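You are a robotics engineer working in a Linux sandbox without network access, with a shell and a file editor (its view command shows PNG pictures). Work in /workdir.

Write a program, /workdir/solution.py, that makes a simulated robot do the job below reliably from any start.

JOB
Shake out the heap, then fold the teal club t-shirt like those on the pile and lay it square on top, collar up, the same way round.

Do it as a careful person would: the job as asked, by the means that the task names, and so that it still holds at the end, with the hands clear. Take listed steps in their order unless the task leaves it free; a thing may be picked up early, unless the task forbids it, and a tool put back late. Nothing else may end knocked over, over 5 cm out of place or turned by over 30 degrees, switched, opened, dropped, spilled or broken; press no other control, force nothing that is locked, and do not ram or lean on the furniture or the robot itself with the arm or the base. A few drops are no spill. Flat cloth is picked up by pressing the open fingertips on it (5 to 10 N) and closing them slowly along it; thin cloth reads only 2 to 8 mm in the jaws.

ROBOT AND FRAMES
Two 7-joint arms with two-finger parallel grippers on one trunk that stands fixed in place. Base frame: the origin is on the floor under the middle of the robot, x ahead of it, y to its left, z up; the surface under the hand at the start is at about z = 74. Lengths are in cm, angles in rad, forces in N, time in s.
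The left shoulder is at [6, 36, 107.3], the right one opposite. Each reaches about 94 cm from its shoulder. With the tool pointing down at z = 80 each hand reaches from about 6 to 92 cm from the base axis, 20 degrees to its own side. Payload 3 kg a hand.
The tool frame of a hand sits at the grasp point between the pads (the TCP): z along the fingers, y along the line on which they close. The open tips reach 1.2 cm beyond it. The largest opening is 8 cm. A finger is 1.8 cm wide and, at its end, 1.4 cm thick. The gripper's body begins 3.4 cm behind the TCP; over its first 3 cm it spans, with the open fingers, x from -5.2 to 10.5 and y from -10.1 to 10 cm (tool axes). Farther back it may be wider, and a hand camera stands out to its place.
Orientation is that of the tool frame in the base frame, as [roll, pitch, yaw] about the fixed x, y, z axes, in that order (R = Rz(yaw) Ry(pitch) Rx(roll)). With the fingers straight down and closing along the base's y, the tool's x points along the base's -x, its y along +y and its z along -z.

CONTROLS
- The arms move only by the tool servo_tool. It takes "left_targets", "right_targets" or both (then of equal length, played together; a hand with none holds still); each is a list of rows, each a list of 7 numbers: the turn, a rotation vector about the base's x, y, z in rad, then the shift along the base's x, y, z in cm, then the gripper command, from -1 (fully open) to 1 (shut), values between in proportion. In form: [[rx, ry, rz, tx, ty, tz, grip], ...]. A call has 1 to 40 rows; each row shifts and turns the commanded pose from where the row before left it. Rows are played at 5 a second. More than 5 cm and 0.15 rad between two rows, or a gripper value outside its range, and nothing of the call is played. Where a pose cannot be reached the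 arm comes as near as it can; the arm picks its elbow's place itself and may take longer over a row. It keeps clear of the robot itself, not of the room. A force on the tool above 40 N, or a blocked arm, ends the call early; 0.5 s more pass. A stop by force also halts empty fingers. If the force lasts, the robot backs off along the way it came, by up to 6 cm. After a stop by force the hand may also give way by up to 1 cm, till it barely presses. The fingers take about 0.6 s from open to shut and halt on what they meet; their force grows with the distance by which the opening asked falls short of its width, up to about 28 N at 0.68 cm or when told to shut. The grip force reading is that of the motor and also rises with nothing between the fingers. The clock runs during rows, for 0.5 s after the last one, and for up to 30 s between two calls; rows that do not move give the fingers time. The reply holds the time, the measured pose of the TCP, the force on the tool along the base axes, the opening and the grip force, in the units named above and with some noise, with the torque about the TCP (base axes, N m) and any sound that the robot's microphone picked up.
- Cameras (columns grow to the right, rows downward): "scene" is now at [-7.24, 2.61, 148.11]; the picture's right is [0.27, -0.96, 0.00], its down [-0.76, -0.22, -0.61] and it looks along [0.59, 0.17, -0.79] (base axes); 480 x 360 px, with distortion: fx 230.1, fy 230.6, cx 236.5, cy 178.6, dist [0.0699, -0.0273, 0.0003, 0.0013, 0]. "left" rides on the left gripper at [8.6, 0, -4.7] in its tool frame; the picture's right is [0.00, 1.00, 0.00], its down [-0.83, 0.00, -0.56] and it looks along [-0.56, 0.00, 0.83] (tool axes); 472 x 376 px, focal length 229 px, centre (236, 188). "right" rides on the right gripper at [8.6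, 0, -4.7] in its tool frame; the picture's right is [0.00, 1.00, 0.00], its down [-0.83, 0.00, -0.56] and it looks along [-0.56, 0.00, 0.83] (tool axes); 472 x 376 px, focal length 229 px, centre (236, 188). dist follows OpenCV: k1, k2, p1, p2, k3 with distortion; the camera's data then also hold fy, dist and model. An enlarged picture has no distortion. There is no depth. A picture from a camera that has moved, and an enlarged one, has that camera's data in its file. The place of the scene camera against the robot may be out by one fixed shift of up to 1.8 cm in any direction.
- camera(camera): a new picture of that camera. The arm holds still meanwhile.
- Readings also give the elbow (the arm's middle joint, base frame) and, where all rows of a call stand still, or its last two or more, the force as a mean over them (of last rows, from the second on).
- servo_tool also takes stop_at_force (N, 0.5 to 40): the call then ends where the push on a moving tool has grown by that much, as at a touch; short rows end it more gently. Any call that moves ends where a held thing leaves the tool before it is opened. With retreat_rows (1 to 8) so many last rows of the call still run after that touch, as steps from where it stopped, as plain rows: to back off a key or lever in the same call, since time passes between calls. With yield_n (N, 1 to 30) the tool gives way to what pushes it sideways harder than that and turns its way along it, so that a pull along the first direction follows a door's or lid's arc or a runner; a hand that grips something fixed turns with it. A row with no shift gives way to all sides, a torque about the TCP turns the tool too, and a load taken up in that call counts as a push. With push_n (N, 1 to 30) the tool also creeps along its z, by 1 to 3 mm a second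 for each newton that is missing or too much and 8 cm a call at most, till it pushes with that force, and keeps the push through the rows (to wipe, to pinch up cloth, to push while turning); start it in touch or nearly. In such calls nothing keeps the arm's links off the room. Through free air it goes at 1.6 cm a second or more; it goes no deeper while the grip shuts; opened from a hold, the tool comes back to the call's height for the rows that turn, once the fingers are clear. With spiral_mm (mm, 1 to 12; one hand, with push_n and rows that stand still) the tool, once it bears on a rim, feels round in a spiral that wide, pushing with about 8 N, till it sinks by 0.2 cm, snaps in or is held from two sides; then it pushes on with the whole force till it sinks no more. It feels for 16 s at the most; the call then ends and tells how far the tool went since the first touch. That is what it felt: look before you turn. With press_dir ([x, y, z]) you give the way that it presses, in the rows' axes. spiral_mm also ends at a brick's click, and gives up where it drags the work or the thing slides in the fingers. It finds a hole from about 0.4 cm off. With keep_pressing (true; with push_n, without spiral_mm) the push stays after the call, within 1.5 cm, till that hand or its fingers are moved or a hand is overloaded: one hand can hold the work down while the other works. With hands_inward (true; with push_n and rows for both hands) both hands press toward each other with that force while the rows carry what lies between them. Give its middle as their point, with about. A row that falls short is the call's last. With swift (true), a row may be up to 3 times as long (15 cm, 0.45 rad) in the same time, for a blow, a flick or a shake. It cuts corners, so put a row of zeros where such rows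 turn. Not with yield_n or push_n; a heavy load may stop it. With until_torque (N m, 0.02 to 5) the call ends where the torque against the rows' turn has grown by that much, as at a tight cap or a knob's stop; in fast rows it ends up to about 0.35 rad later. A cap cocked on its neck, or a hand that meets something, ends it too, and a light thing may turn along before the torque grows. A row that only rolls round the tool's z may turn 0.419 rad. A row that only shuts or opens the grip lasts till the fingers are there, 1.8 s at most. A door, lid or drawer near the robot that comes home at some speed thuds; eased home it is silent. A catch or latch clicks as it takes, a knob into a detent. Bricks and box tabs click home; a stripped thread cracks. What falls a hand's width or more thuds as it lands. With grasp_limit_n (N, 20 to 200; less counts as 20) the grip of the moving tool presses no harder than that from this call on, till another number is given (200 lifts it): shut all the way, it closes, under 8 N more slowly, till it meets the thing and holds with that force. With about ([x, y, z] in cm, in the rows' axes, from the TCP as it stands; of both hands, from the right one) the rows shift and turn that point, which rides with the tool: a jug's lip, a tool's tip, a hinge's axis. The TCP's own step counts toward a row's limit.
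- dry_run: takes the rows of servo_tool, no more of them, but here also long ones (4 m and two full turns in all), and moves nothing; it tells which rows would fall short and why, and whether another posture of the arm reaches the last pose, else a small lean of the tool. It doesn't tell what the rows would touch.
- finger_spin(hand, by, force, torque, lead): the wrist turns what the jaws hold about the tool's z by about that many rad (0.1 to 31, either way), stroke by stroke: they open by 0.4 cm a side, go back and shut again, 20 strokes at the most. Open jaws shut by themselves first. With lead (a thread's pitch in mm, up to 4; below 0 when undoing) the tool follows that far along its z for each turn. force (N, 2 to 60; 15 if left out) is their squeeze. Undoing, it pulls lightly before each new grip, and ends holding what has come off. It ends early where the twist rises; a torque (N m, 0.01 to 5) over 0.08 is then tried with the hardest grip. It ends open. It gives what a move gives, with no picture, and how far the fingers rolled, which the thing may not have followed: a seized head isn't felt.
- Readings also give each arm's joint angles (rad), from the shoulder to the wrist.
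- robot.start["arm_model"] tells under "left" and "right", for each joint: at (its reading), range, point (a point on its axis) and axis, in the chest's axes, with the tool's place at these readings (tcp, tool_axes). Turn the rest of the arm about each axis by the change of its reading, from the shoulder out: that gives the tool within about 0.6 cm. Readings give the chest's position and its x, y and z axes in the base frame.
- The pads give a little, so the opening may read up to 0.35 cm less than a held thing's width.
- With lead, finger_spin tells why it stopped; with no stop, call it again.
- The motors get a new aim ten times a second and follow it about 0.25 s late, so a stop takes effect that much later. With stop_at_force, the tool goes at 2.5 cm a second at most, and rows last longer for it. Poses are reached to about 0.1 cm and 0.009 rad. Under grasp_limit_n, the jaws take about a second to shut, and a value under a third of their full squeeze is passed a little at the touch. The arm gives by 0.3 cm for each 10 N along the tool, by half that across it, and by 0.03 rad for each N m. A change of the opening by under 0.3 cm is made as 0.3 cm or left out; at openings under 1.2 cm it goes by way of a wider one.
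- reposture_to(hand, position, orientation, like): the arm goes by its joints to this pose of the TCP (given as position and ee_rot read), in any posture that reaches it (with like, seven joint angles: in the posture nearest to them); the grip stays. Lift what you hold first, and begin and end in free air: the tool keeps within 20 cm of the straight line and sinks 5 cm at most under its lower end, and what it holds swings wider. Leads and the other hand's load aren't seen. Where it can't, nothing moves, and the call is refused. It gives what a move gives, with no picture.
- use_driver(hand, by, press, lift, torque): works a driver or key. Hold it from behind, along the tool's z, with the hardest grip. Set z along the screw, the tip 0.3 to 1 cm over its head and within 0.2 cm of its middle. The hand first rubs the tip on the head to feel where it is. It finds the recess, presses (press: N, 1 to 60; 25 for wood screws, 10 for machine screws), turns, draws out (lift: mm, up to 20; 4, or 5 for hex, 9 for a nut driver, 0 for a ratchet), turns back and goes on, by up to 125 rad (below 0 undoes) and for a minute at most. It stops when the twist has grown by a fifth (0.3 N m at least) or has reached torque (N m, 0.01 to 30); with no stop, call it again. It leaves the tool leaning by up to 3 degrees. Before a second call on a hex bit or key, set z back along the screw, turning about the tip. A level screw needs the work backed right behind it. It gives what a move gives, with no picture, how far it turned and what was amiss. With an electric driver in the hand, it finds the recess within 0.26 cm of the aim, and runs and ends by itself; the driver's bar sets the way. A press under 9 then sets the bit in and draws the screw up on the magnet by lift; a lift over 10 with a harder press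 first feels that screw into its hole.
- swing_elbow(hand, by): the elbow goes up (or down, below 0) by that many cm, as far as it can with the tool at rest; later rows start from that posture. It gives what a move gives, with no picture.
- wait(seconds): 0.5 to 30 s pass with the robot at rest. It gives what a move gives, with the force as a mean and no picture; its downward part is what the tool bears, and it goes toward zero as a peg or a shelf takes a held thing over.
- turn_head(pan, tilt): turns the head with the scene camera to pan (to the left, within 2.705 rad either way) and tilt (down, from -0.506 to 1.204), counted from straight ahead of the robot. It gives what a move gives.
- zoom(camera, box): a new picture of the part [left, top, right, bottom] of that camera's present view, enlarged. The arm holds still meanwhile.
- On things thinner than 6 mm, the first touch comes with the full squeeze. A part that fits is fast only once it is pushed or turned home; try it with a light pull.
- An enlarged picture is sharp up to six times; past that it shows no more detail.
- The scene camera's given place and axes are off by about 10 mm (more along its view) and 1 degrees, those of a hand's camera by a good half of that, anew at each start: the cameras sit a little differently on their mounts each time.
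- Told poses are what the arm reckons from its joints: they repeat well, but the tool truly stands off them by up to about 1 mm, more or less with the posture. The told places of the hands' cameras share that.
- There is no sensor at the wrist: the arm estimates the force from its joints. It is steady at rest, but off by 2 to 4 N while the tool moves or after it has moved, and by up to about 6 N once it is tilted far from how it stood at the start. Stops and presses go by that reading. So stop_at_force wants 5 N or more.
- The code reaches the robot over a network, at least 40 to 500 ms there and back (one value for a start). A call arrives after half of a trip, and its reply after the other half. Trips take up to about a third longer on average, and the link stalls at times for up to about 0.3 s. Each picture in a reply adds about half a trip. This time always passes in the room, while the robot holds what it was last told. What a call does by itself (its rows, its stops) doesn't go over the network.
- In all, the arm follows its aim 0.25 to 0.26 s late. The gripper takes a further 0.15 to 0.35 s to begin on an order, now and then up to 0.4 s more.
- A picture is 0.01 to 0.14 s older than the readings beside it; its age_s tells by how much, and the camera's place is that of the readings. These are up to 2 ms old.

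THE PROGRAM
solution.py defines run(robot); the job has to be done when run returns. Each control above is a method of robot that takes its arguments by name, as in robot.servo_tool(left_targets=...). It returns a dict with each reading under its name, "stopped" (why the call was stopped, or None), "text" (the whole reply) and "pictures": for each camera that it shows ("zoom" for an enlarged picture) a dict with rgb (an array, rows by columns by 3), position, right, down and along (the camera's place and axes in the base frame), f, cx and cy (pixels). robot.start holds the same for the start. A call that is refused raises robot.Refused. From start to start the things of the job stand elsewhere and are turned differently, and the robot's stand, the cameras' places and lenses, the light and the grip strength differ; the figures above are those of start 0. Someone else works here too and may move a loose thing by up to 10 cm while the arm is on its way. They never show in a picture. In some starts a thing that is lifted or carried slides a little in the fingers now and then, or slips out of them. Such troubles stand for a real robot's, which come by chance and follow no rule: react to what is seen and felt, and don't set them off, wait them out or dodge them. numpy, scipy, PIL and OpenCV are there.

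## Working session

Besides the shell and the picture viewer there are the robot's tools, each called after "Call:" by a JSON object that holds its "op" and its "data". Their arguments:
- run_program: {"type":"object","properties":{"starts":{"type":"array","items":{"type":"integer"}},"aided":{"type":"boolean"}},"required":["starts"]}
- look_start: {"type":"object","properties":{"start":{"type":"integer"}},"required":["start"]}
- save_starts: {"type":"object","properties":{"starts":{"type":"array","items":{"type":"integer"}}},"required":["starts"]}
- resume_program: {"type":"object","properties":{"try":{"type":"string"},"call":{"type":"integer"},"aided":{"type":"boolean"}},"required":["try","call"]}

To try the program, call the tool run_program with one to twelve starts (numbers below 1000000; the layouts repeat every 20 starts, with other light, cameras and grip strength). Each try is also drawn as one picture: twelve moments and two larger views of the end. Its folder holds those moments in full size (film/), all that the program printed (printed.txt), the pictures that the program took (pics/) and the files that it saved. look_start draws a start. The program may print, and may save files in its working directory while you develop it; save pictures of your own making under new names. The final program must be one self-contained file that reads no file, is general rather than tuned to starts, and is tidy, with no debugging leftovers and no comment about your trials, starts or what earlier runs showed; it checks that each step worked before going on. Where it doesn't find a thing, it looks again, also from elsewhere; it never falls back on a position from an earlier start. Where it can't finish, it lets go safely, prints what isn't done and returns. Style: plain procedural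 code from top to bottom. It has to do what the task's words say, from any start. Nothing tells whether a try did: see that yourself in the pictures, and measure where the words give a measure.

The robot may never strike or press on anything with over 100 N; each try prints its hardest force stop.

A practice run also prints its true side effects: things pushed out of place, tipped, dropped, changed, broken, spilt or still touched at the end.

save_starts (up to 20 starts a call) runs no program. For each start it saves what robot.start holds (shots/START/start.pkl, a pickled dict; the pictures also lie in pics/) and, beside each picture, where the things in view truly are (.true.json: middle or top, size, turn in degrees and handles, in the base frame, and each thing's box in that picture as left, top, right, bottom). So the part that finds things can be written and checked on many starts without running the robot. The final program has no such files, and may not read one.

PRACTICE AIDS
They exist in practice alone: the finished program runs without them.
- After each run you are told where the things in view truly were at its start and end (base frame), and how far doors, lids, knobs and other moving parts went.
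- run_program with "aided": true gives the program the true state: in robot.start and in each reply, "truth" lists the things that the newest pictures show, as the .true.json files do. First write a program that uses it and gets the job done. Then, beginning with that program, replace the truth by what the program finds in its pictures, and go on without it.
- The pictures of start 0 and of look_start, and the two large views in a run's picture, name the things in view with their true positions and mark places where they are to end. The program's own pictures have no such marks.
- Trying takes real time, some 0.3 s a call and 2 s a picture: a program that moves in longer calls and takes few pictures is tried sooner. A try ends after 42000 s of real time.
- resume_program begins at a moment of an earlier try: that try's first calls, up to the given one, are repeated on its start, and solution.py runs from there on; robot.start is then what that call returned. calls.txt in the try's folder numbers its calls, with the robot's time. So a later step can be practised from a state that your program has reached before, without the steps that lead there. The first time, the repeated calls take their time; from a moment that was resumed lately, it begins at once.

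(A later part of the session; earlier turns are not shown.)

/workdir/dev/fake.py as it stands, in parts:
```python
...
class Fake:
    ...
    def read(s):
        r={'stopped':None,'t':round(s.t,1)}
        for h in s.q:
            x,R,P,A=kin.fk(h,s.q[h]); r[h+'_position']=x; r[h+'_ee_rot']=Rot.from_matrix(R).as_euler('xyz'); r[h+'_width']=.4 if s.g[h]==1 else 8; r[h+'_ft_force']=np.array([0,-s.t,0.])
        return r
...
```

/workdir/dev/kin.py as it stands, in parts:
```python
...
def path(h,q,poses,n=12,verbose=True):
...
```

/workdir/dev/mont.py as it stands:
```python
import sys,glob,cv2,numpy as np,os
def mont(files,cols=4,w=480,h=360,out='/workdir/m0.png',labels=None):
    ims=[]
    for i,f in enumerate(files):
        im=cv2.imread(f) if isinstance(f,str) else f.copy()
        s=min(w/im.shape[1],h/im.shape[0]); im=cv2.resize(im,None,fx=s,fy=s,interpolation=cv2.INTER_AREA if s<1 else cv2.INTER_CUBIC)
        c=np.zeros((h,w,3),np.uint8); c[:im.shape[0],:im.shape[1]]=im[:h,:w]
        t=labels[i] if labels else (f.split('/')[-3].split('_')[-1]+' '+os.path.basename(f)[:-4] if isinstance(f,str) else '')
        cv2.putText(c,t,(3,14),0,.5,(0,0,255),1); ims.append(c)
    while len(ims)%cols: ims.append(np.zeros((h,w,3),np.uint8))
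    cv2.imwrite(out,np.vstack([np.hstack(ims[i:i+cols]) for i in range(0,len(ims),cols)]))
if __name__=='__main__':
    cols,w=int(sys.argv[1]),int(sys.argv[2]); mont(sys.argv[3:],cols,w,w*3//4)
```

View /workdir/m0.png

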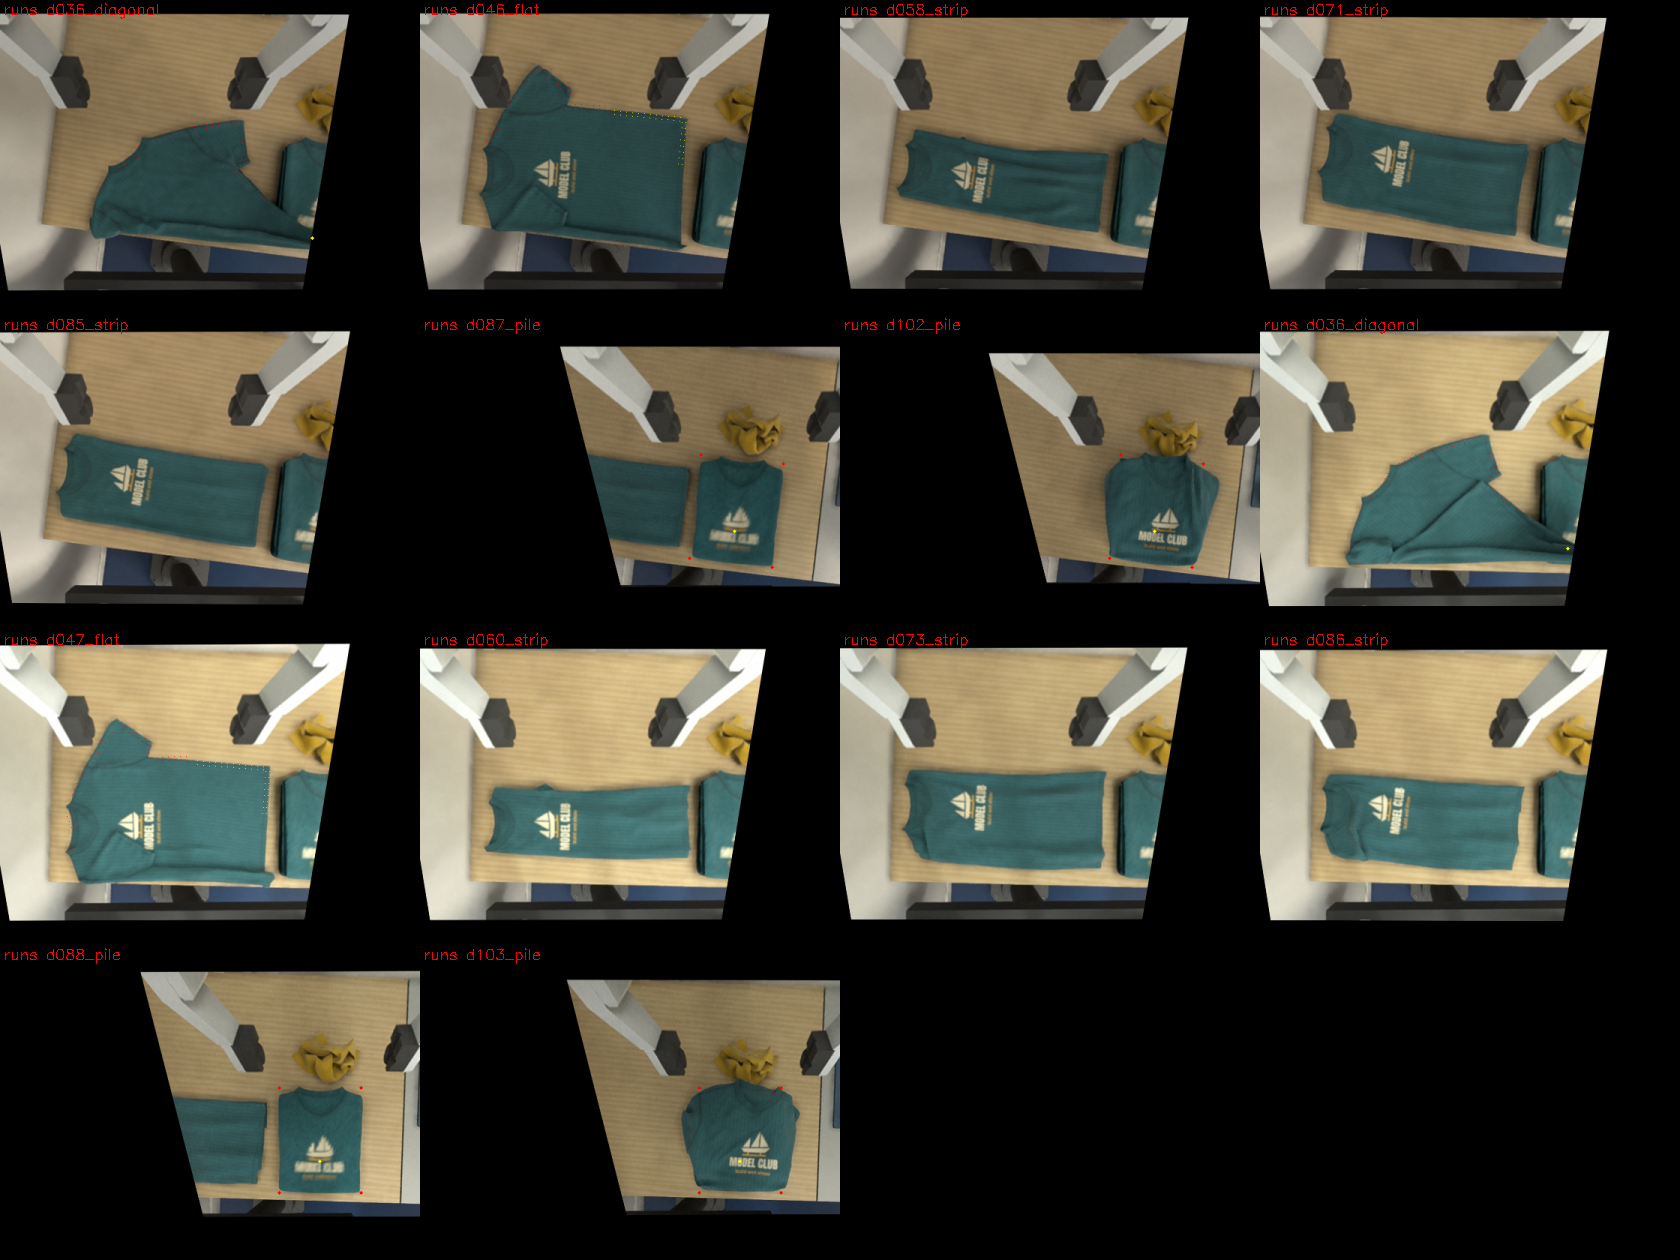

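```bash
cd /workdir; python3 dev/mont.py 4 480 runs/012_start8/pics/{069,072,074}_right.png runs/012_start8/pics/{117,119,121}_scene.png runs/012_start8/pics/{122,128}_right.png $(ls runs/012_start15/pics/*.png | tail -5) ; ls runs/012_start8/film; grep -A4 'fold_onto_pile' runs/012_start8/log.txt | grep -v '^--' | cut -c1-200
```

```text
00_0s.png
01_16s.png
02_32s.png
03_55s.png
04_74s.png
05_96s.png
06_115s.png
07_145s.png
08_176s.png
09_210s.png
10_245s.png
11_268s.png
[88] servo_tool fold_onto_pile/pinch rows 14 real 10 t 232.3 
     l [39.7 17.6 76.6] w 3.99 F [-1.2, 0.1, 1.9] elb [ 22.  27. 135.] q [ 0.51  0.32 -0.01  2.73  0.    0.1   0.34]
     r [62.3 14.  76.5] w 3.99 F [-0.5, 1.8, -0.9] elb [ 32. -18. 115.] q [ 0.53  1.1   0.3   1.18 -0.34  0.91 -2.09]
     TRUE [[40.9, -15.2, 74.2], [50.5, -16.8, 74.2], [46.7, 39.5, 75.2], [57.4, 35.2, 74.1]] neck [57.8, 49.3, 74.2] open 0.54 top 76.3
[89] servo_tool fold_onto_pile/pinch rows 8 real 190 t 240.5 
     l [39.7 17.6 75.8] w 0.26 F [0.1, -0.8, 6.4] elb [ 22.  27. 134.] q [ 0.52  0.35 -0.01  2.72  0.    0.08  0.34]
     r [62.5 14.1 75.6] w 0.23 F [1.3, 2.1, 7.2] elb [ 32. -18. 114.] q [ 0.52  1.12  0.3   1.17 -0.34  0.9  -2.1 ]
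     TRUE [[41.1, -14.2, 74.2], [51.1, -15.4, 74.2], [46.4, 38.3, 75.2], [57.2, 34.1, 74.1]] neck [57.5, 48.1, 74.2] open 0.52 top 76.3
  # pinch fold_onto_pile {'l': ([39.7, 17.6, 75.8], 0.26), 'r': ([62.5, 14.1, 75.6], 0.23)}
[90] servo_tool fold_onto_pile/move_abreast rows 12 real 75 t 244.4 
     l [ 46.3   8.7 114.8] w 0.26 F [0.1, 1.8, 2.5] elb [ 10.  33. 140.] q [ 0.85 -0.1  -0.14  1.96 -0.28  1.51  0.34]
     r [ 67.5  -1.2 114.5] w 0.23 F [0.0, 1.6, -0.4] elb [ 26. -32. 133.] q [-0.04  0.45  0.62  1.42  0.04  1.19 -2.23]
     TRUE [[40.8, 10.8, 81.1], [70.4, -3.8, 79.2], [63.6, 1.6, 81.7], [48.6, 8.9, 87.3]] neck [56.3, 7.7, 79.5] open 0.12 top 114.8
[91] camera fold_onto_pile/photo rows 0 real 4 t None 
     TRUE [[40.7, 10.3, 81.1], [70.1, -4.3, 79.2], [63.2, 0.7, 81.7], [48.4, 8.2, 87.3]] neck [56.0, 6.8, 79.4] open 0.12 top 114.8
[92] servo_tool fold_onto_pile/move_abreast rows 20 real 89 t 250.4 
     l [ 67.  -26.4 117.6] w 0.23 F [0.9, 2.9, 2.2] elb [ 24.  15. 124.] q [ 0.9   0.76 -0.1   0.97 -0.56  0.71 -0.53]
     r [ 64.5 -49.7 117.7] w 0.23 F [3.8, 1.5, 0.3] elb [  9. -35. 140.] q [-0.59 -0.19  0.35  2.37 -0.04  0.07 -1.64]
     TRUE [[64.5, -20.2, 83.7], [61.8, -55.9, 83.3], [64.3, -48.0, 85.3], [67.6, -27.0, 90.2]] neck [67.6, -37.4, 82.7] open 0.12 top 117.9
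[93] camera fold_onto_pile/photo rows 0 real 5 t None 
     TRUE [[67.0, -20.3, 83.5], [64.6, -56.0, 83.1], [67.2, -48.2, 85.3], [70.0, -27.1, 90.3]] neck [71.0, -37.7, 82.8] open 0.12 top 117.9
[94] servo_tool fold_onto_pile/move_abreast rows 20 real 115 t 256.5 
     l [ 31.  -22.6  82.2] w 0.23 F [-0.1, -0.3, 2.2] elb [ 23.  15. 126.] q [ 0.79  0.72  0.35  1.73  0.1   0.89 -0.68]
     r [ 28.6 -45.8  82.1] w 0.23 F [0.6, 1.6, -1.9] elb [ 11. -38. 139.] q [-0.48 -0.09  0.12  2.97 -0.2   0.6  -1.65]
     TRUE [[60.8, -22.0, 74.7], [55.6, -54.4, 74.2], [59.1, -47.8, 78.4], [56.7, -24.8, 78.7]] neck [63.8, -37.2, 78.6] open 0.35 top 82.2
[95] camera fold_onto_pile/photo rows 0 real 10 t None 
     TRUE [[60.8, -22.0, 74.7], [55.6, -54.4, 74.2], [59.1, -47.8, 78.4], [56.7, -24.8, 78.7]] neck [63.8, -37.2, 78.6] open 0.35 top 82.2
[96] camera fold_onto_pile/photo rows 0 real 9 t None 
     TRUE [[60.8, -22.0, 74.7], [55.6, -54.4, 74.2], [59.1, -47.8, 78.4], [56.7, -24.8, 78.7]] neck [63.8, -37.2, 78.6] open 0.35 top 82.2
[97] servo_tool fold_onto_pile/let_go rows 1 real 71 t 259.6 
     l [ 31.1 -22.5  82.1] w 2.64 F [-0.6, 0.4, 2.3] elb [ 23.  15. 126.] q [ 0.79  0.72  0.35  1.73  0.1   0.89 -0.68]
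     r [ 28.6 -45.8  82.1] w 2.61 F [0.1, 1.5, -2.0] elb [ 11. -38. 139.] q [-0.48 -0.09  0.12  2.97 -0.2   0.6  -1.65]
     TRUE [[60.8, -22.0, 74.7], [55.6, -54.4, 74.2], [59.1, -47.8, 78.3], [56.7, -24.8, 78.7]] neck [63.8, -37.2, 78.5] open 0.36 top 81.6
[98] servo_tool fold_onto_pile rows 3 real 28 t 261.1 
     l [ 31.2 -22.5  92.1] w 2.64 F [-0.2, 1.5, 1.5] elb [ 21.  18. 130.] q [ 0.76  0.55  0.39  1.73  0.13  1.06 -0.65]
     r [ 28.6 -45.8  92.1] w 2.61 F [0.0, 1.2, -1.2] elb [ -1. -32. 139.] q [-0.46 -0.5   0.14  2.95 -0.06  1.01 -1.78]
     TRUE [[60.8, -22.0, 74.7], [55.6, -54.4, 74.2], [59.1, -47.8, 78.3], [56.7, -24.8, 78.7]] neck [63.8, -37.2, 78.5] open 0.36 top 81.7
[99] servo_tool fold_onto_pile rows 4 real 2 t 263.4 
     l [ 41.9 -15.1 106. ] w 7.95 F [1.8, 1.3, 0.1] elb [ 16.  24. 136.] q [ 0.75  0.24  0.23  1.78 -0.06  1.12 -0.23]
     r [ 44.9 -50.  108. ] w 7.99 F [0.9, 2.1, 0.9] elb [  2. -32. 139.] q [-0.57 -0.43  0.21  2.48  0.1   1.08 -1.21]
     TRUE [[60.8, -22.0, 74.7], [55.6, -54.4, 74.2], [59.1, -47.8, 78.3], [56.7, -24.8, 78.7]] neck [63.8, -37.2, 78.5] open 0.36 top 81.7
[100] reposture_to fold_onto_pile/reposture rows 0 real 2 t 265.4 
     l [ 49.9  17.9 119.9] w 7.95 F [1.1, -0.2, 0.4] elb [ 14.  33. 139.] q [ 0.4   0.01 -0.07  1.69  0.15  1.86  0.34]
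     r [ 44.9 -50.  107.9] w 7.99 F [-0.1, 3.3, 0.5] elb [  2. -32. 139.] q [-0.57 -0.42  0.21  2.48  0.1   1.08 -1.21]
     TRUE [[60.8, -22.0, 74.7], [55.6, -54.4, 74.2], [59.1, -47.8, 78.3], [56.7, -24.8, 78.7]] neck [63.8, -37.2, 78.5] open 0.36 top 81.7
[101] servo_tool look_at_pile rows 4 real 2 t 267.0 
```

View /workdir/m0.png

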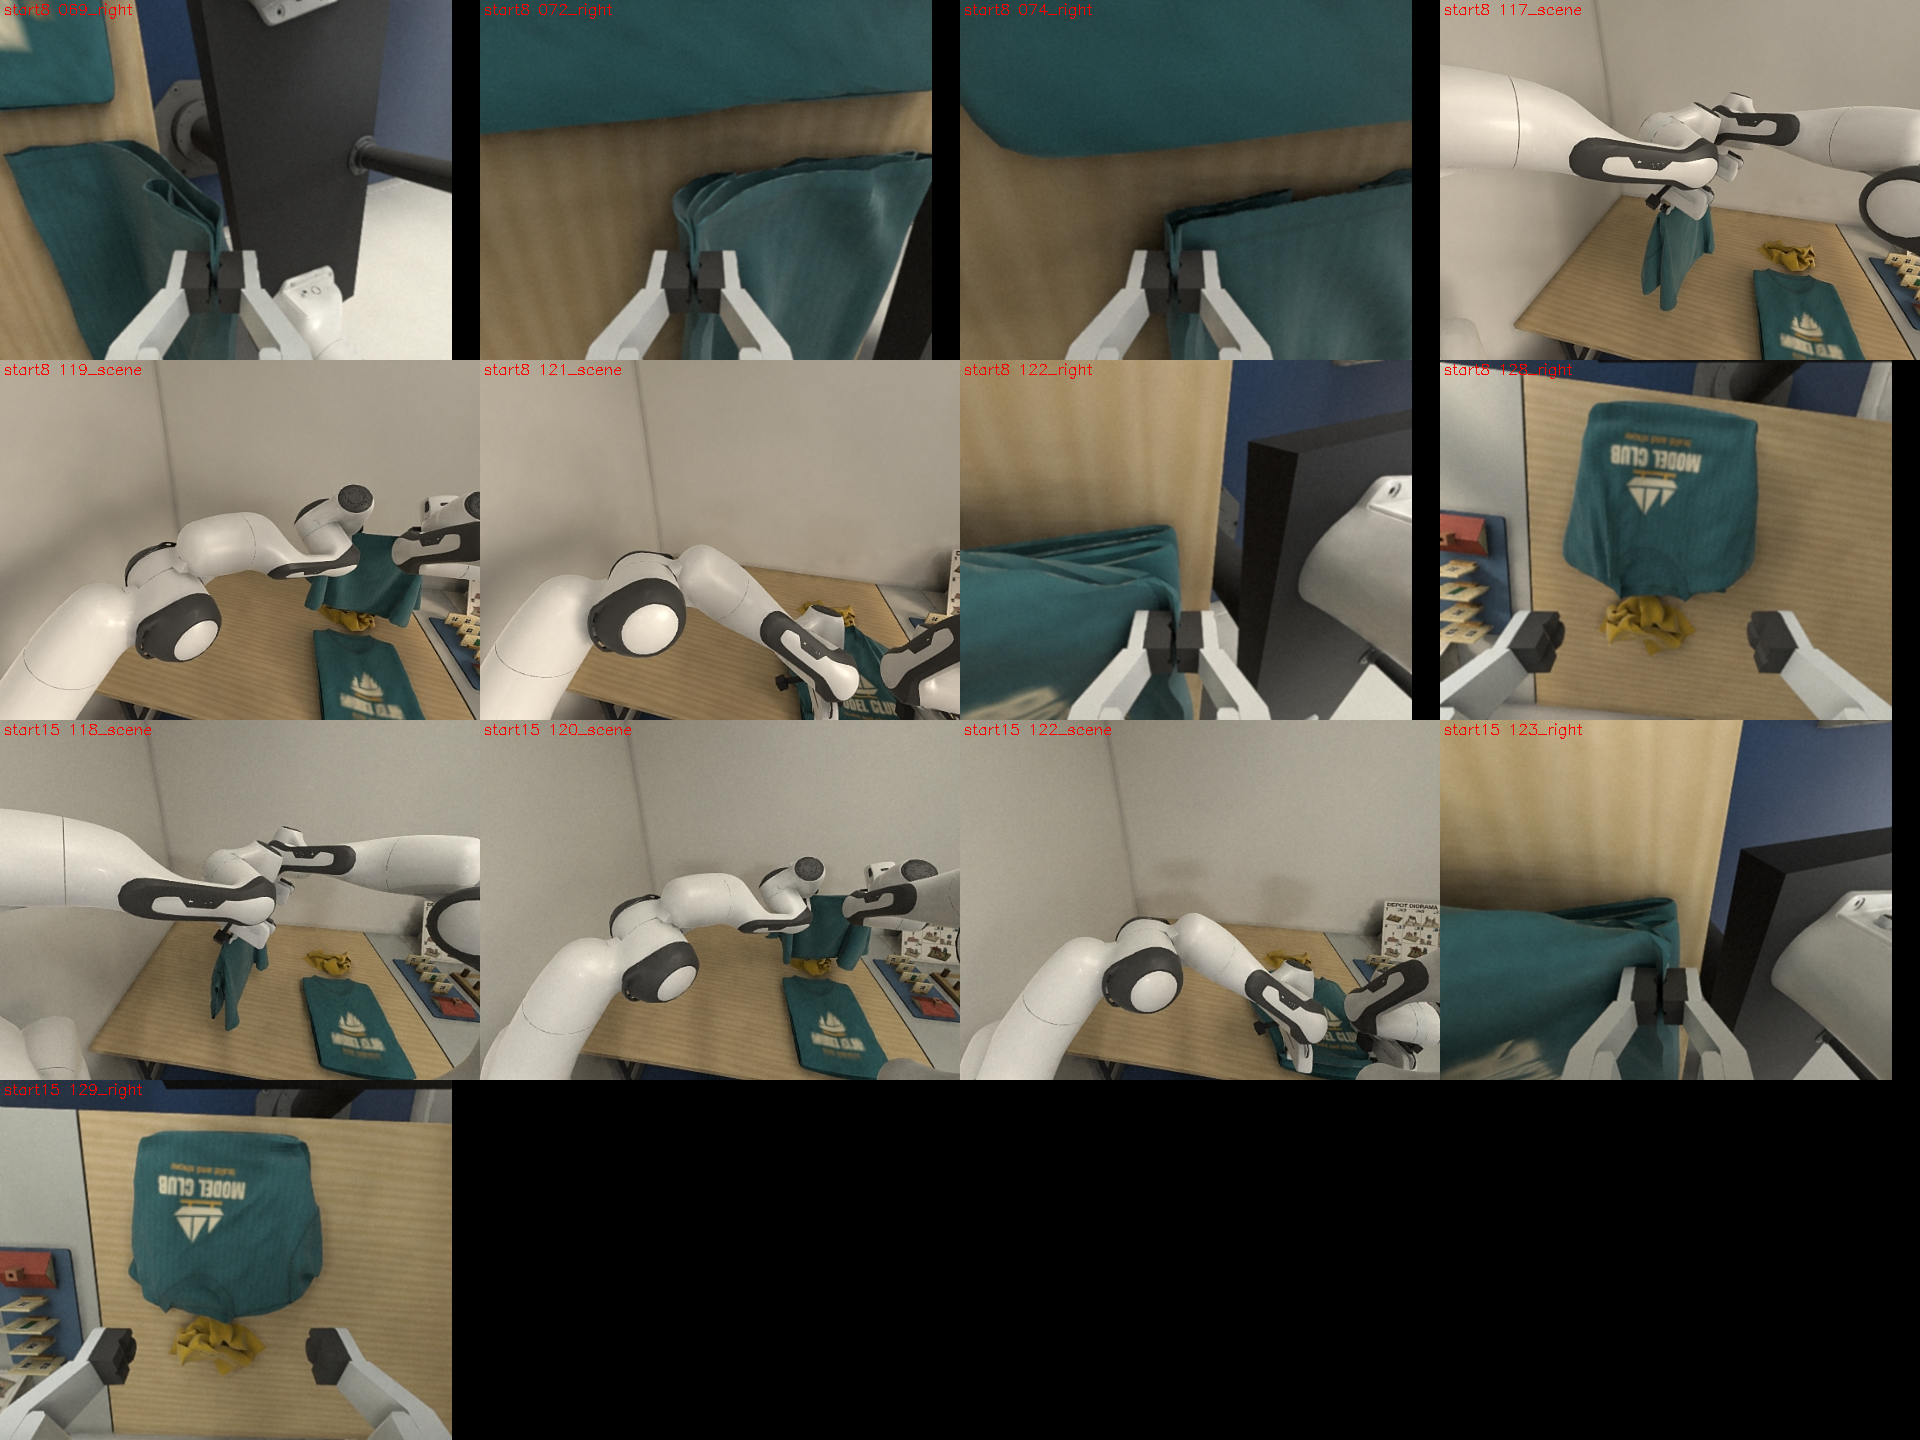

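```bash
cd /workdir; cat > dev/mm.py <<'E'
import sys,glob,cv2,re; sys.path.insert(0,'/workdir/dev')
from mont import mont
# mm.py cols width crop(x0,y0,x1,y1|-) files
cols,w=int(sys.argv[1]),int(sys.argv[2]); crop=None if sys.argv[3]=='-' else list(map(int,sys.argv[3].split(',')))
fs=sys.argv[4:]; ims=[cv2.imread(f) for f in fs]
if crop: ims=[i[crop[1]:crop[3],crop[0]:crop[2]] for i in ims]
lab=[re.search(r'start(\d+)',f).group(1)+' '+f.split('/')[-1][:-4] for f in fs]
mont(ims,cols,w,int(w*ims[0].shape[0]/ims[0].shape[1]),labels=lab)
E
python3 dev/mm.py 6 310 30,90,450,360 $(for s in 0 1 2 3 4 5 6 9 10 13; do ls runs/012_start$s/d*_diagonal.png; done)
```

```text
(no output)
```

View /workdir/m0.png

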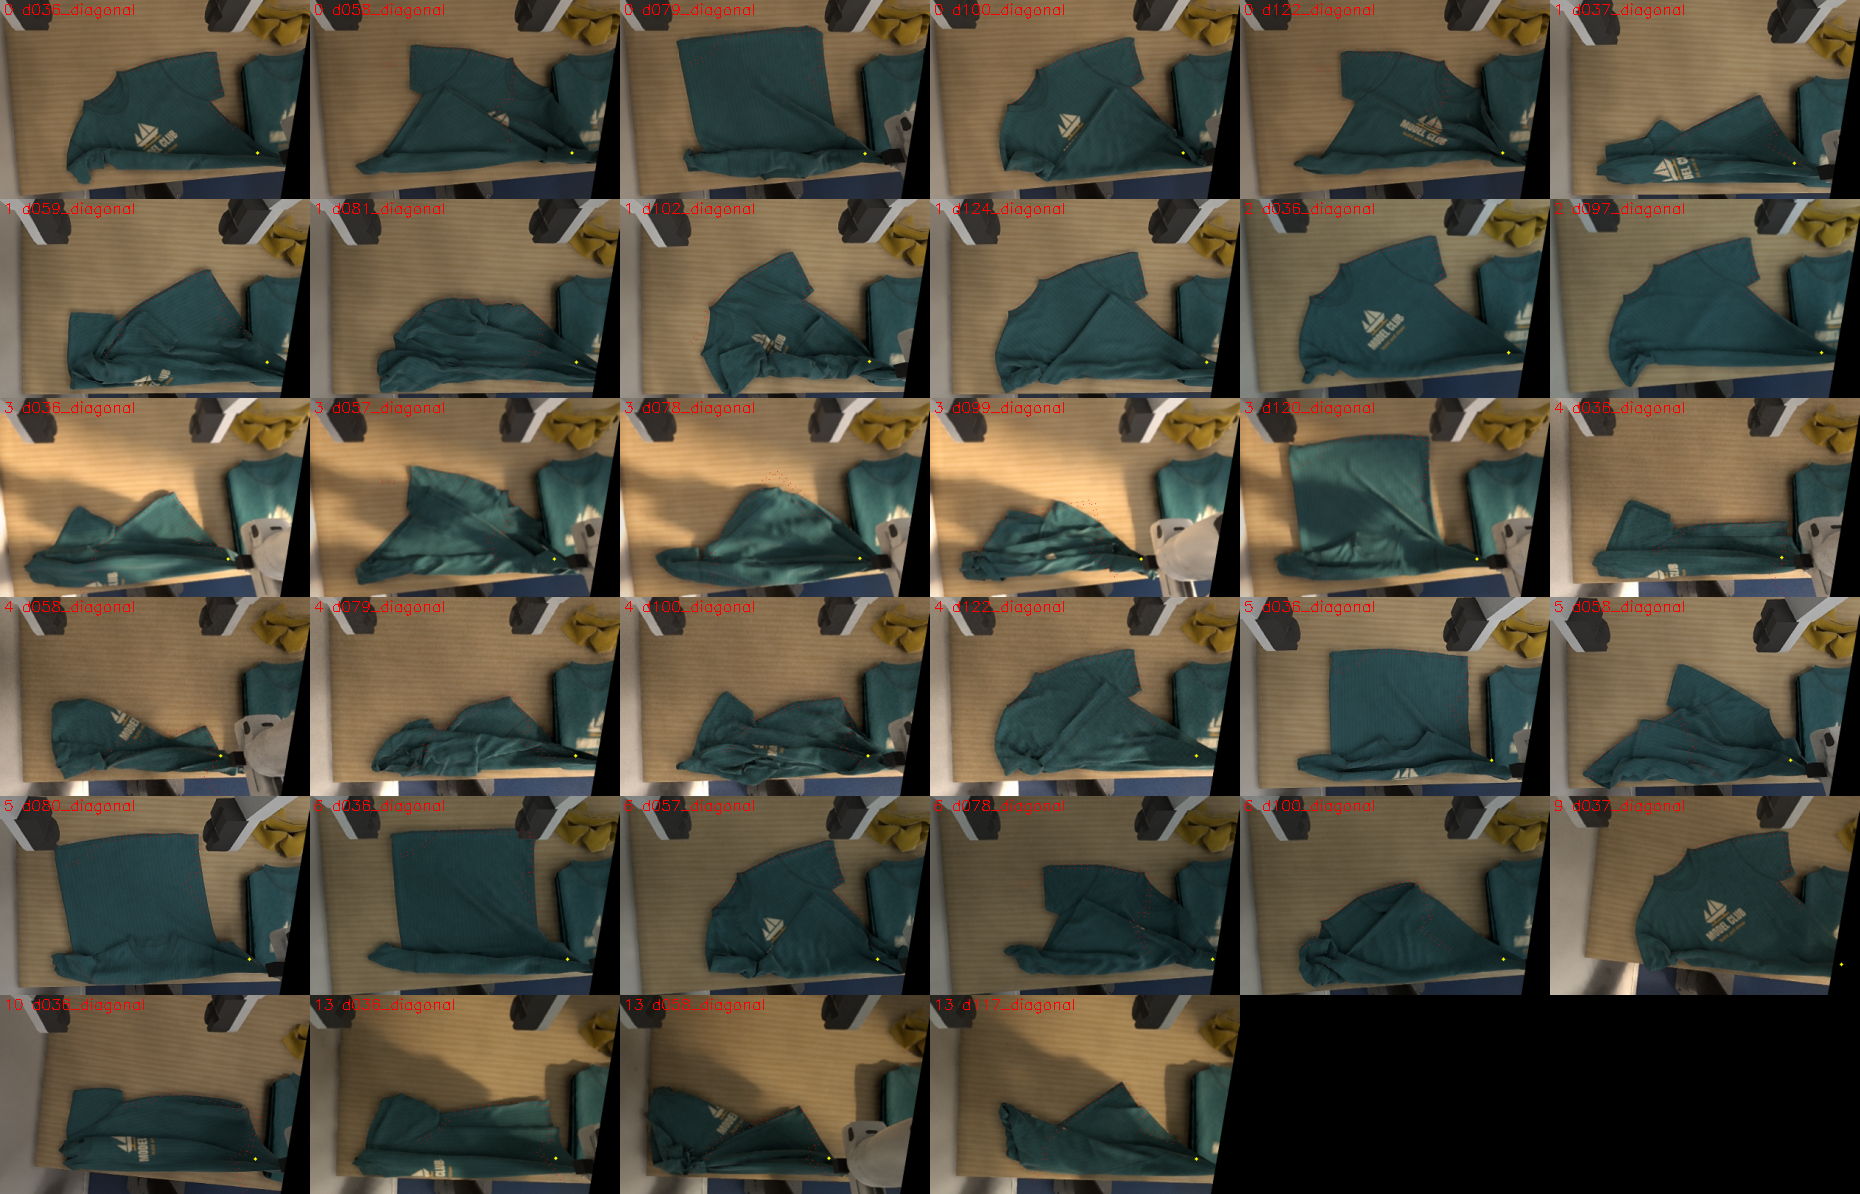

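```bash
cd /workdir; python3 dev/mm.py 3 620 100,110,372,330 runs/012_start8/pics/{069,074,084,089,122}_right.png runs/012_start15/pics/123_right.png; cp m0.png m1.png; python3 dev/mm.py 6 310 - runs/012_start5/film/* runs/012_start6/film/*; which gcc g++ cc; python3 -c "import numba" ; grep -n -B12 -A3 'was blocked' runs/012_start2/log.txt | cut -c1-200 | head -40
```

```text
217-     l [58.1 50.4 76.5] w 3.97 F [0.1, -1.1, -0.5] elb [ 30.  35. 129.] q [ 0.19  0.61 -0.4   2.19  0.55  0.44  1.04]
218-     r [64.4 -9.7 76.5] w 4.0 F [1.3, 4.5, -1.2] elb [ 32. -26. 124.] q [ 0.34  0.78  0.12  1.74 -0.37  0.74 -0.92]
219-     TRUE [[32.8, -14.8, 74.8], [73.7, -11.3, 74.2], [80.1, 43.3, 74.2], [42.0, 40.6, 74.9]] neck [43.6, 52.9, 74.2] open 0.86 top 76.3
220-[59] servo_tool fold_sides/take_line/pinch rows 8 real 94 t 156.7 
221-     l [58.2 50.4 75.5] w 0.23 F [-0.2, -2.6, 6.7] elb [ 31.  35. 128.] q [ 0.18  0.63 -0.38  2.18  0.56  0.42  1.03]
222-     r [64.6 -9.8 75.6] w 0.36 F [0.3, 1.1, 6.8] elb [ 32. -26. 123.] q [ 0.34  0.8   0.11  1.74 -0.38  0.72 -0.91]
223-     TRUE [[34.0, -15.0, 74.7], [72.0, -11.2, 74.8], [79.4, 43.8, 74.5], [42.9, 40.5, 75.0]] neck [44.9, 53.0, 74.2] open 0.84 top 76.3
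224-  # pinch take_line {'l': ([58.2, 50.4, 75.5], 0.23), 'r': ([64.6, -9.8, 75.6], 0.36)}
225-[60] servo_tool fold_sides/take_line rows 10 real 50 t 159.6 
226-     l [ 58.1  49.7 133.8] w 0.23 F [-0.2, -3.0, -2.3] elb [  6.  41. 140.] q [ 0.43 -0.28 -0.59  1.74 -0.1   1.3   1.45]
227-     r [ 60.4 -11.8 133.6] w 0.35 F [0.4, 1.5, -0.1] elb [ 14. -32. 139.] q [ 0.29  0.03  0.24  1.44 -0.33  1.47 -1.08]
228-     TRUE [[56.2, -13.5, 95.3], [63.0, -13.6, 124.9], [63.6, 40.7, 112.3], [53.4, 39.2, 84.5]] neck [58.8, 52.0, 118.4] open 0.14 top 133.7
229:[61] servo_tool lay_folded/carry rows 18 real 39 t 162.7 stopped in row 12 (left hand): the arm was blocked; the commanded pose is now the measured one
230-     l [ 47.8  49.3 117.6] w 0.23 F [-1.1, -3.1, -0.9] elb [  0.  43. 139.] q [ 0.35 -0.45 -0.55  2.18 -0.24  1.37  1.5 ]
231-     r [ 50.  -11.9 117.7] w 0.35 F [-2.0, 2.3, -1.0] elb [  9. -33. 140.] q [ 0.3  -0.13  0.25  1.92 -0.11  1.45 -1.06]
232-     TRUE [[42.0, -14.0, 79.8], [50.7, -13.8, 108.5], [50.9, 40.5, 95.5], [49.9, 36.8, 74.1]] neck [47.7, 51.5, 102.1] open 0.17 top 117.8
233:  # SHORT {'l': ([48.0, 49.0, 118.0], [27.0, 49.0, 101.0]), 'r': ([50.0, -12.0, 118.0], [30.0, -13.0, 101.0])} stopped in row 12 (left hand): the arm was blocked; the commanded pose is now the mea
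234-  # LOST the arms were held up t 162.7
235-Starting over: the arms were held up
236-[62] servo_tool set_down/let_go rows 1 real 33 t 164.9 which: no gcc in (/usr/local/sbin:/usr/local/bin:/usr/sbin:/usr/bin:/sbin:/bin)
which: no g++ in (/usr/local/sbin:/usr/local/bin:/usr/sbin:/usr/bin:/sbin:/bin)
which: no cc in (/usr/local/sbin:/usr/local/bin:/usr/sbin:/usr/bin:/sbin:/bin)
Traceback (most recent call last):
  File "<string>", line 1, in <module>
    import numba
ModuleNotFoundError: No module named 'numba'
```

View /workdir/m1.png

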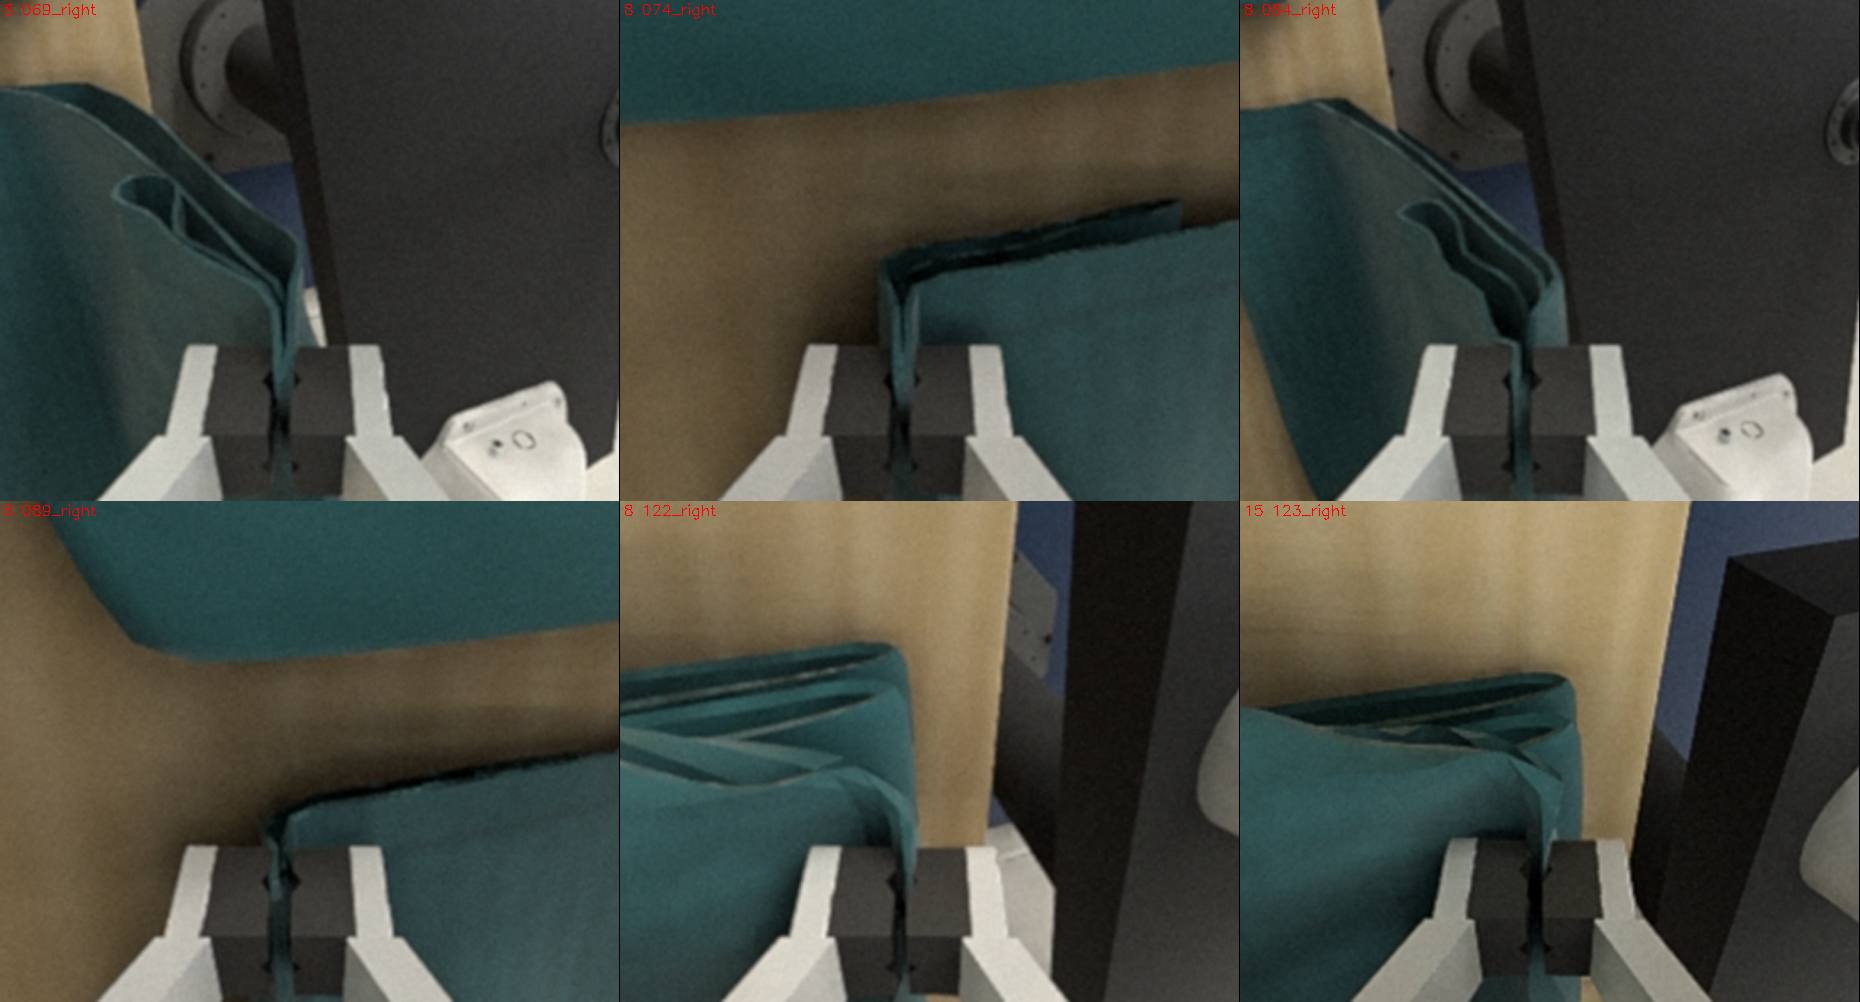

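View /workdir/m0.png

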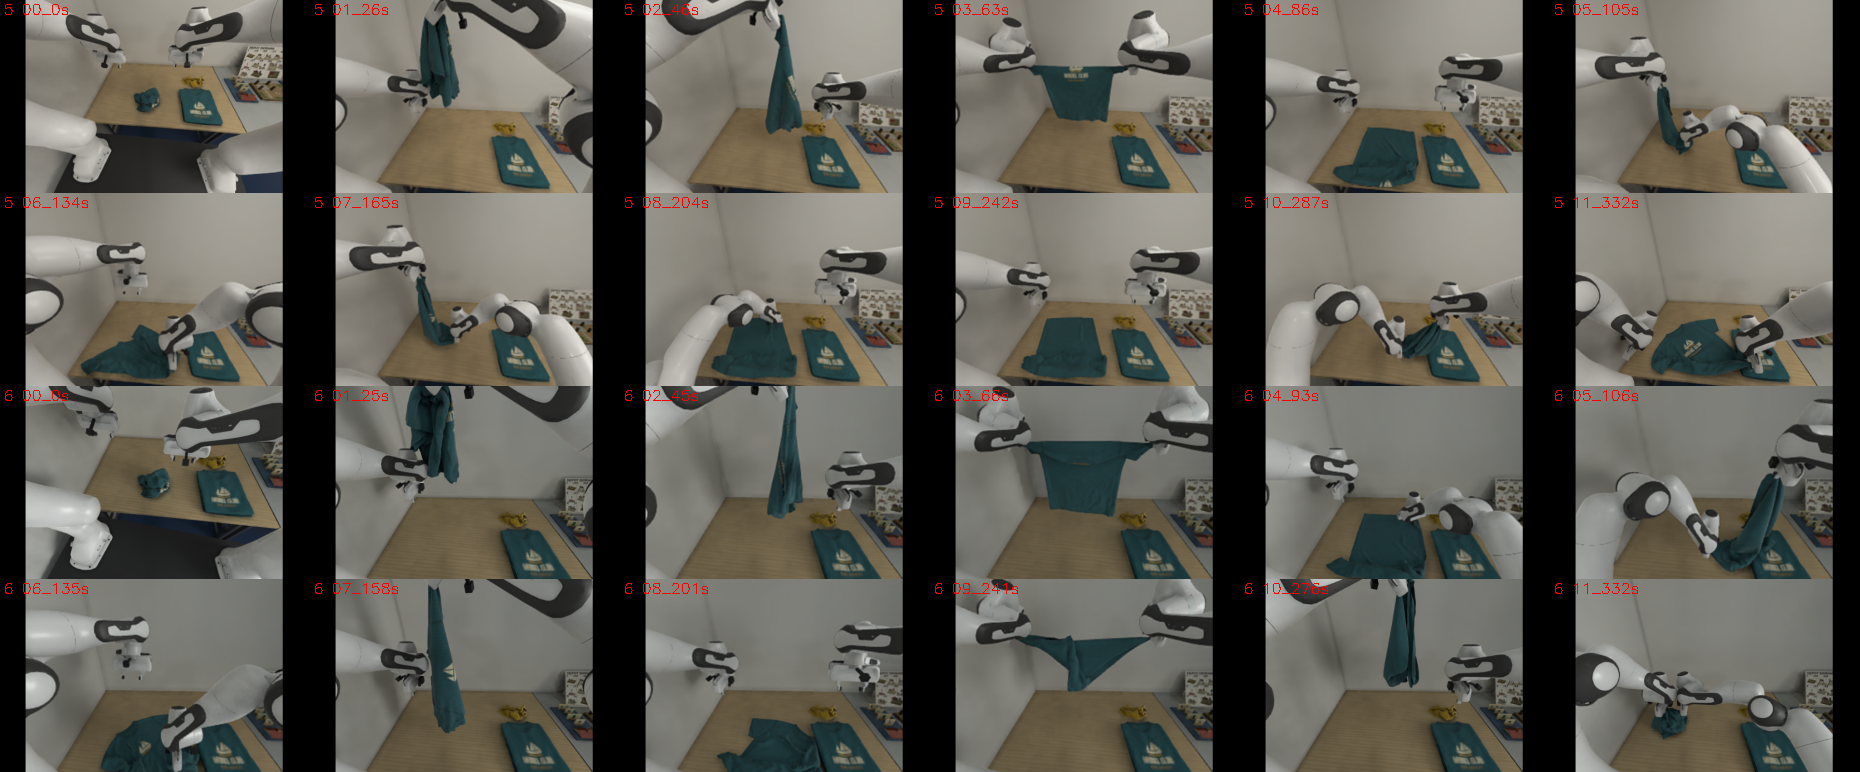

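```bash
cd /workdir; python3 - <<'E'
import re,glob,numpy as np
for d in sorted(glob.glob('runs/012_start*')):
    L=open(d+'/log.txt').read().split('\n')
    for i,l in enumerate(L):
        if l.startswith('  # pinch') and 'take_tip' not in l and '{' in l and ('take_corner' not in l or ' 0.0)' in l):
            T=[np.array(eval(re.search(r'TRUE (\[\[.*\]\])',x).group(1))) for x in L[i-9:i] if 'TRUE' in x]
            hs=eval(l[l.index('{'):])
            F=[[re.search(r'F \[(.*?)\]',x).group(1).split(',')[2] for x in L[i-8:i] if x.startswith('     '+h+' ')] for h in hs]
            print(d[-2:],l.split()[2],[(h,v[0][2],v[1]) for h,v in hs.items()],F,np.linalg.norm(T[-1]-T[-2],axis=1).round(1) if len(T)>1 else '')
E
sed -n 88,90p runs/012_start8/calls.txt | cut -c1-700
```

```text
t1 take_side [('l', 75.5, 0.0)] [[' 0.6', ' 6.7']] [0.  0.  0.  0.1]
10 take_corner [('l', 75.6, 0.0)] [[' 2.1', ' 5.9']] [0.  0.  1.5 0. ]
10 grab_heap [('r', 75.9, 0.0)] [[' 1.2', ' 2.8']] [0. 0. 0. 0.]
10 grab_heap [('r', 75.5, 0.0)] [[' 1.3', ' 6.9']] [0. 0. 0. 0.]
10 grab_heap [('r', 75.9, 0.0)] [[' 1.7', ' 1.7']] [0. 0. 0. 0.]
10 grab_heap [('r', 76.0, 0.0)] [[' 2.5', ' 2.7']] [0. 0. 0. 0.]
13 grab_heap [('r', 75.9, 0.23)] [[' 1.6', ' 6.0']] [0.9 0.  0.  0. ]
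13 take_corner [('r', 75.6, 0.0)] [[' 0.8', ' 7.3']] [0.1 0.1 0.  0. ]
15 take_side [('l', 75.5, 0.35)] [[' -0.7', ' 8.2']] [0.  0.2 0.7 1.5]
15 take_line [('l', 75.5, 0.23), ('r', 75.6, 0.39)] [[' -2.6', ' 8.2'], [' 0.4', ' 7.6']] [0.6 1.5 1.3 1. ]
15 take_line [('l', 75.7, 0.71), ('r', 75.8, 0.69)] [[' 0.1', ' 7.1'], [' 2.5', ' 7.5']] [0.5 1.  1.  0.9]
15 take_line [('l', 75.7, 0.6), ('r', 75.7, 0.57)] [[' 0.5', ' 7.2'], [' 0.0', ' 6.4']] [0.2 1.1 1.4 0.5]
15 fold_onto_pile [('l', 75.6, 0.23), ('r', 75.6, 0.3)] [[' -0.6', ' 6.8'], [' 0.0', ' 7.1']] [1.4 1.6 0.9 0.8]
t2 take_side [('l', 75.5, 0.23)] [[' 0.3', ' 8.3']] [0.2 0.  1.3 0.1]
t2 take_line [('l', 75.5, 0.32), ('r', 75.6, 0.47)] [[' 0.5', ' 6.5'], [' -0.4', ' 7.1']] [0.8 0.9 0.6 1. ]
t2 take_line [('l', 75.5, 0.23), ('r', 75.6, 0.36)] [[' -0.5', ' 6.7'], [' -1.2', ' 6.8']] [1.2 1.8 0.9 0.9]
t2 take_side [('l', 75.5, 0.36)] [[' 1.2', ' 6.2']] [0.  0.4 0.2 1.5]
t2 take_line [('l', 75.5, 0.35), ('r', 75.6, 0.64)] [[' 0.0', ' 7.3'], [' -0.3', ' 6.2']] [0.6 2.  1.6 1.3]
t4 take_side [('l', 75.4, 0.23)] [[' 2.0', ' 6.9']] [0.  0.  0.  1.4]
t4 take_line [('l', 75.4, 0.23), ('r', 75.6, 0.16)] [[' 0.8', ' 5.9'], [' 1.1', ' 6.8']] [0.  1.1 1.3 0.3]
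t5 take_corner [('l', 75.6, 0.0)] [[' 0.1', ' 7.7']] [0.7 1.5 0.  0.1]
t5 grab_heap [('r', 75.5, 0.25)] [[' 0.4', ' 6.5']] [0.1 0.2 0.1 0. ]
t8 take_side [('l', 75.5, 0.46)] [[' 0.4', ' 7.1']] [0.  0.2 0.7 1.4]
t8 take_line [('l', 75.5, 0.33), ('r', 75.6, 0.33)] [[' -0.1', ' 6.8'], [' -0.1', ' 6.8']] [1.3 1.4 1.4 1.1]
t8 take_line [('l', 75.6, 0.36), ('r', 75.8, 0.66)] [[' -0.8', ' 6.9'], [' 0.7', ' 7.5']] [0.8 1.3 1.1 0.9]
t8 take_line [('l', 75.7, 0.4), ('r', 75.8, 0.43)] [[' 2.8', ' 6.1'], [' -0.5', ' 6.4']] [0.9 1.9 0.9 0.4]
t8 fold_onto_pile [('l', 75.8, 0.26), ('r', 75.6, 0.23)] [[' 1.9', ' 6.4'], [' -0.9', ' 7.2']] [1.  1.5 1.2 1.1]
t9 take_side [('l', 75.5, 0.19)] [[' 1.8', ' 7.0']] [0.1 0.1 0.6 0. ]
t9 take_line [('l', 75.5, 0.3), ('r', 75.6, 0.24)] [[' 1.9', ' 7.1'], [' 0.7', ' 6.0']] [1.4 1.  0.6 1. ]
t9 grab_heap [('r', 75.8, 0.0)] [[' 2.5', ' 2.0']] [0. 0. 0. 0.]
t9 grab_heap [('r', 75.5, 0.0)] [[' 2.6', ' 8.7']] [0.  0.3 0.  0. ]
t9 grab_heap [('r', 75.7, 0.0)] [[' 1.9', ' 3.3']] [0. 0. 0. 0.]
t9 grab_heap [('r', 75.7, 0.0)] [[' 0.7', ' 4.3']] [0. 0. 0. 0.]
88 232.3 s servo_tool
89 240.5 s servo_tool
90 244.4 s servo_tool
```

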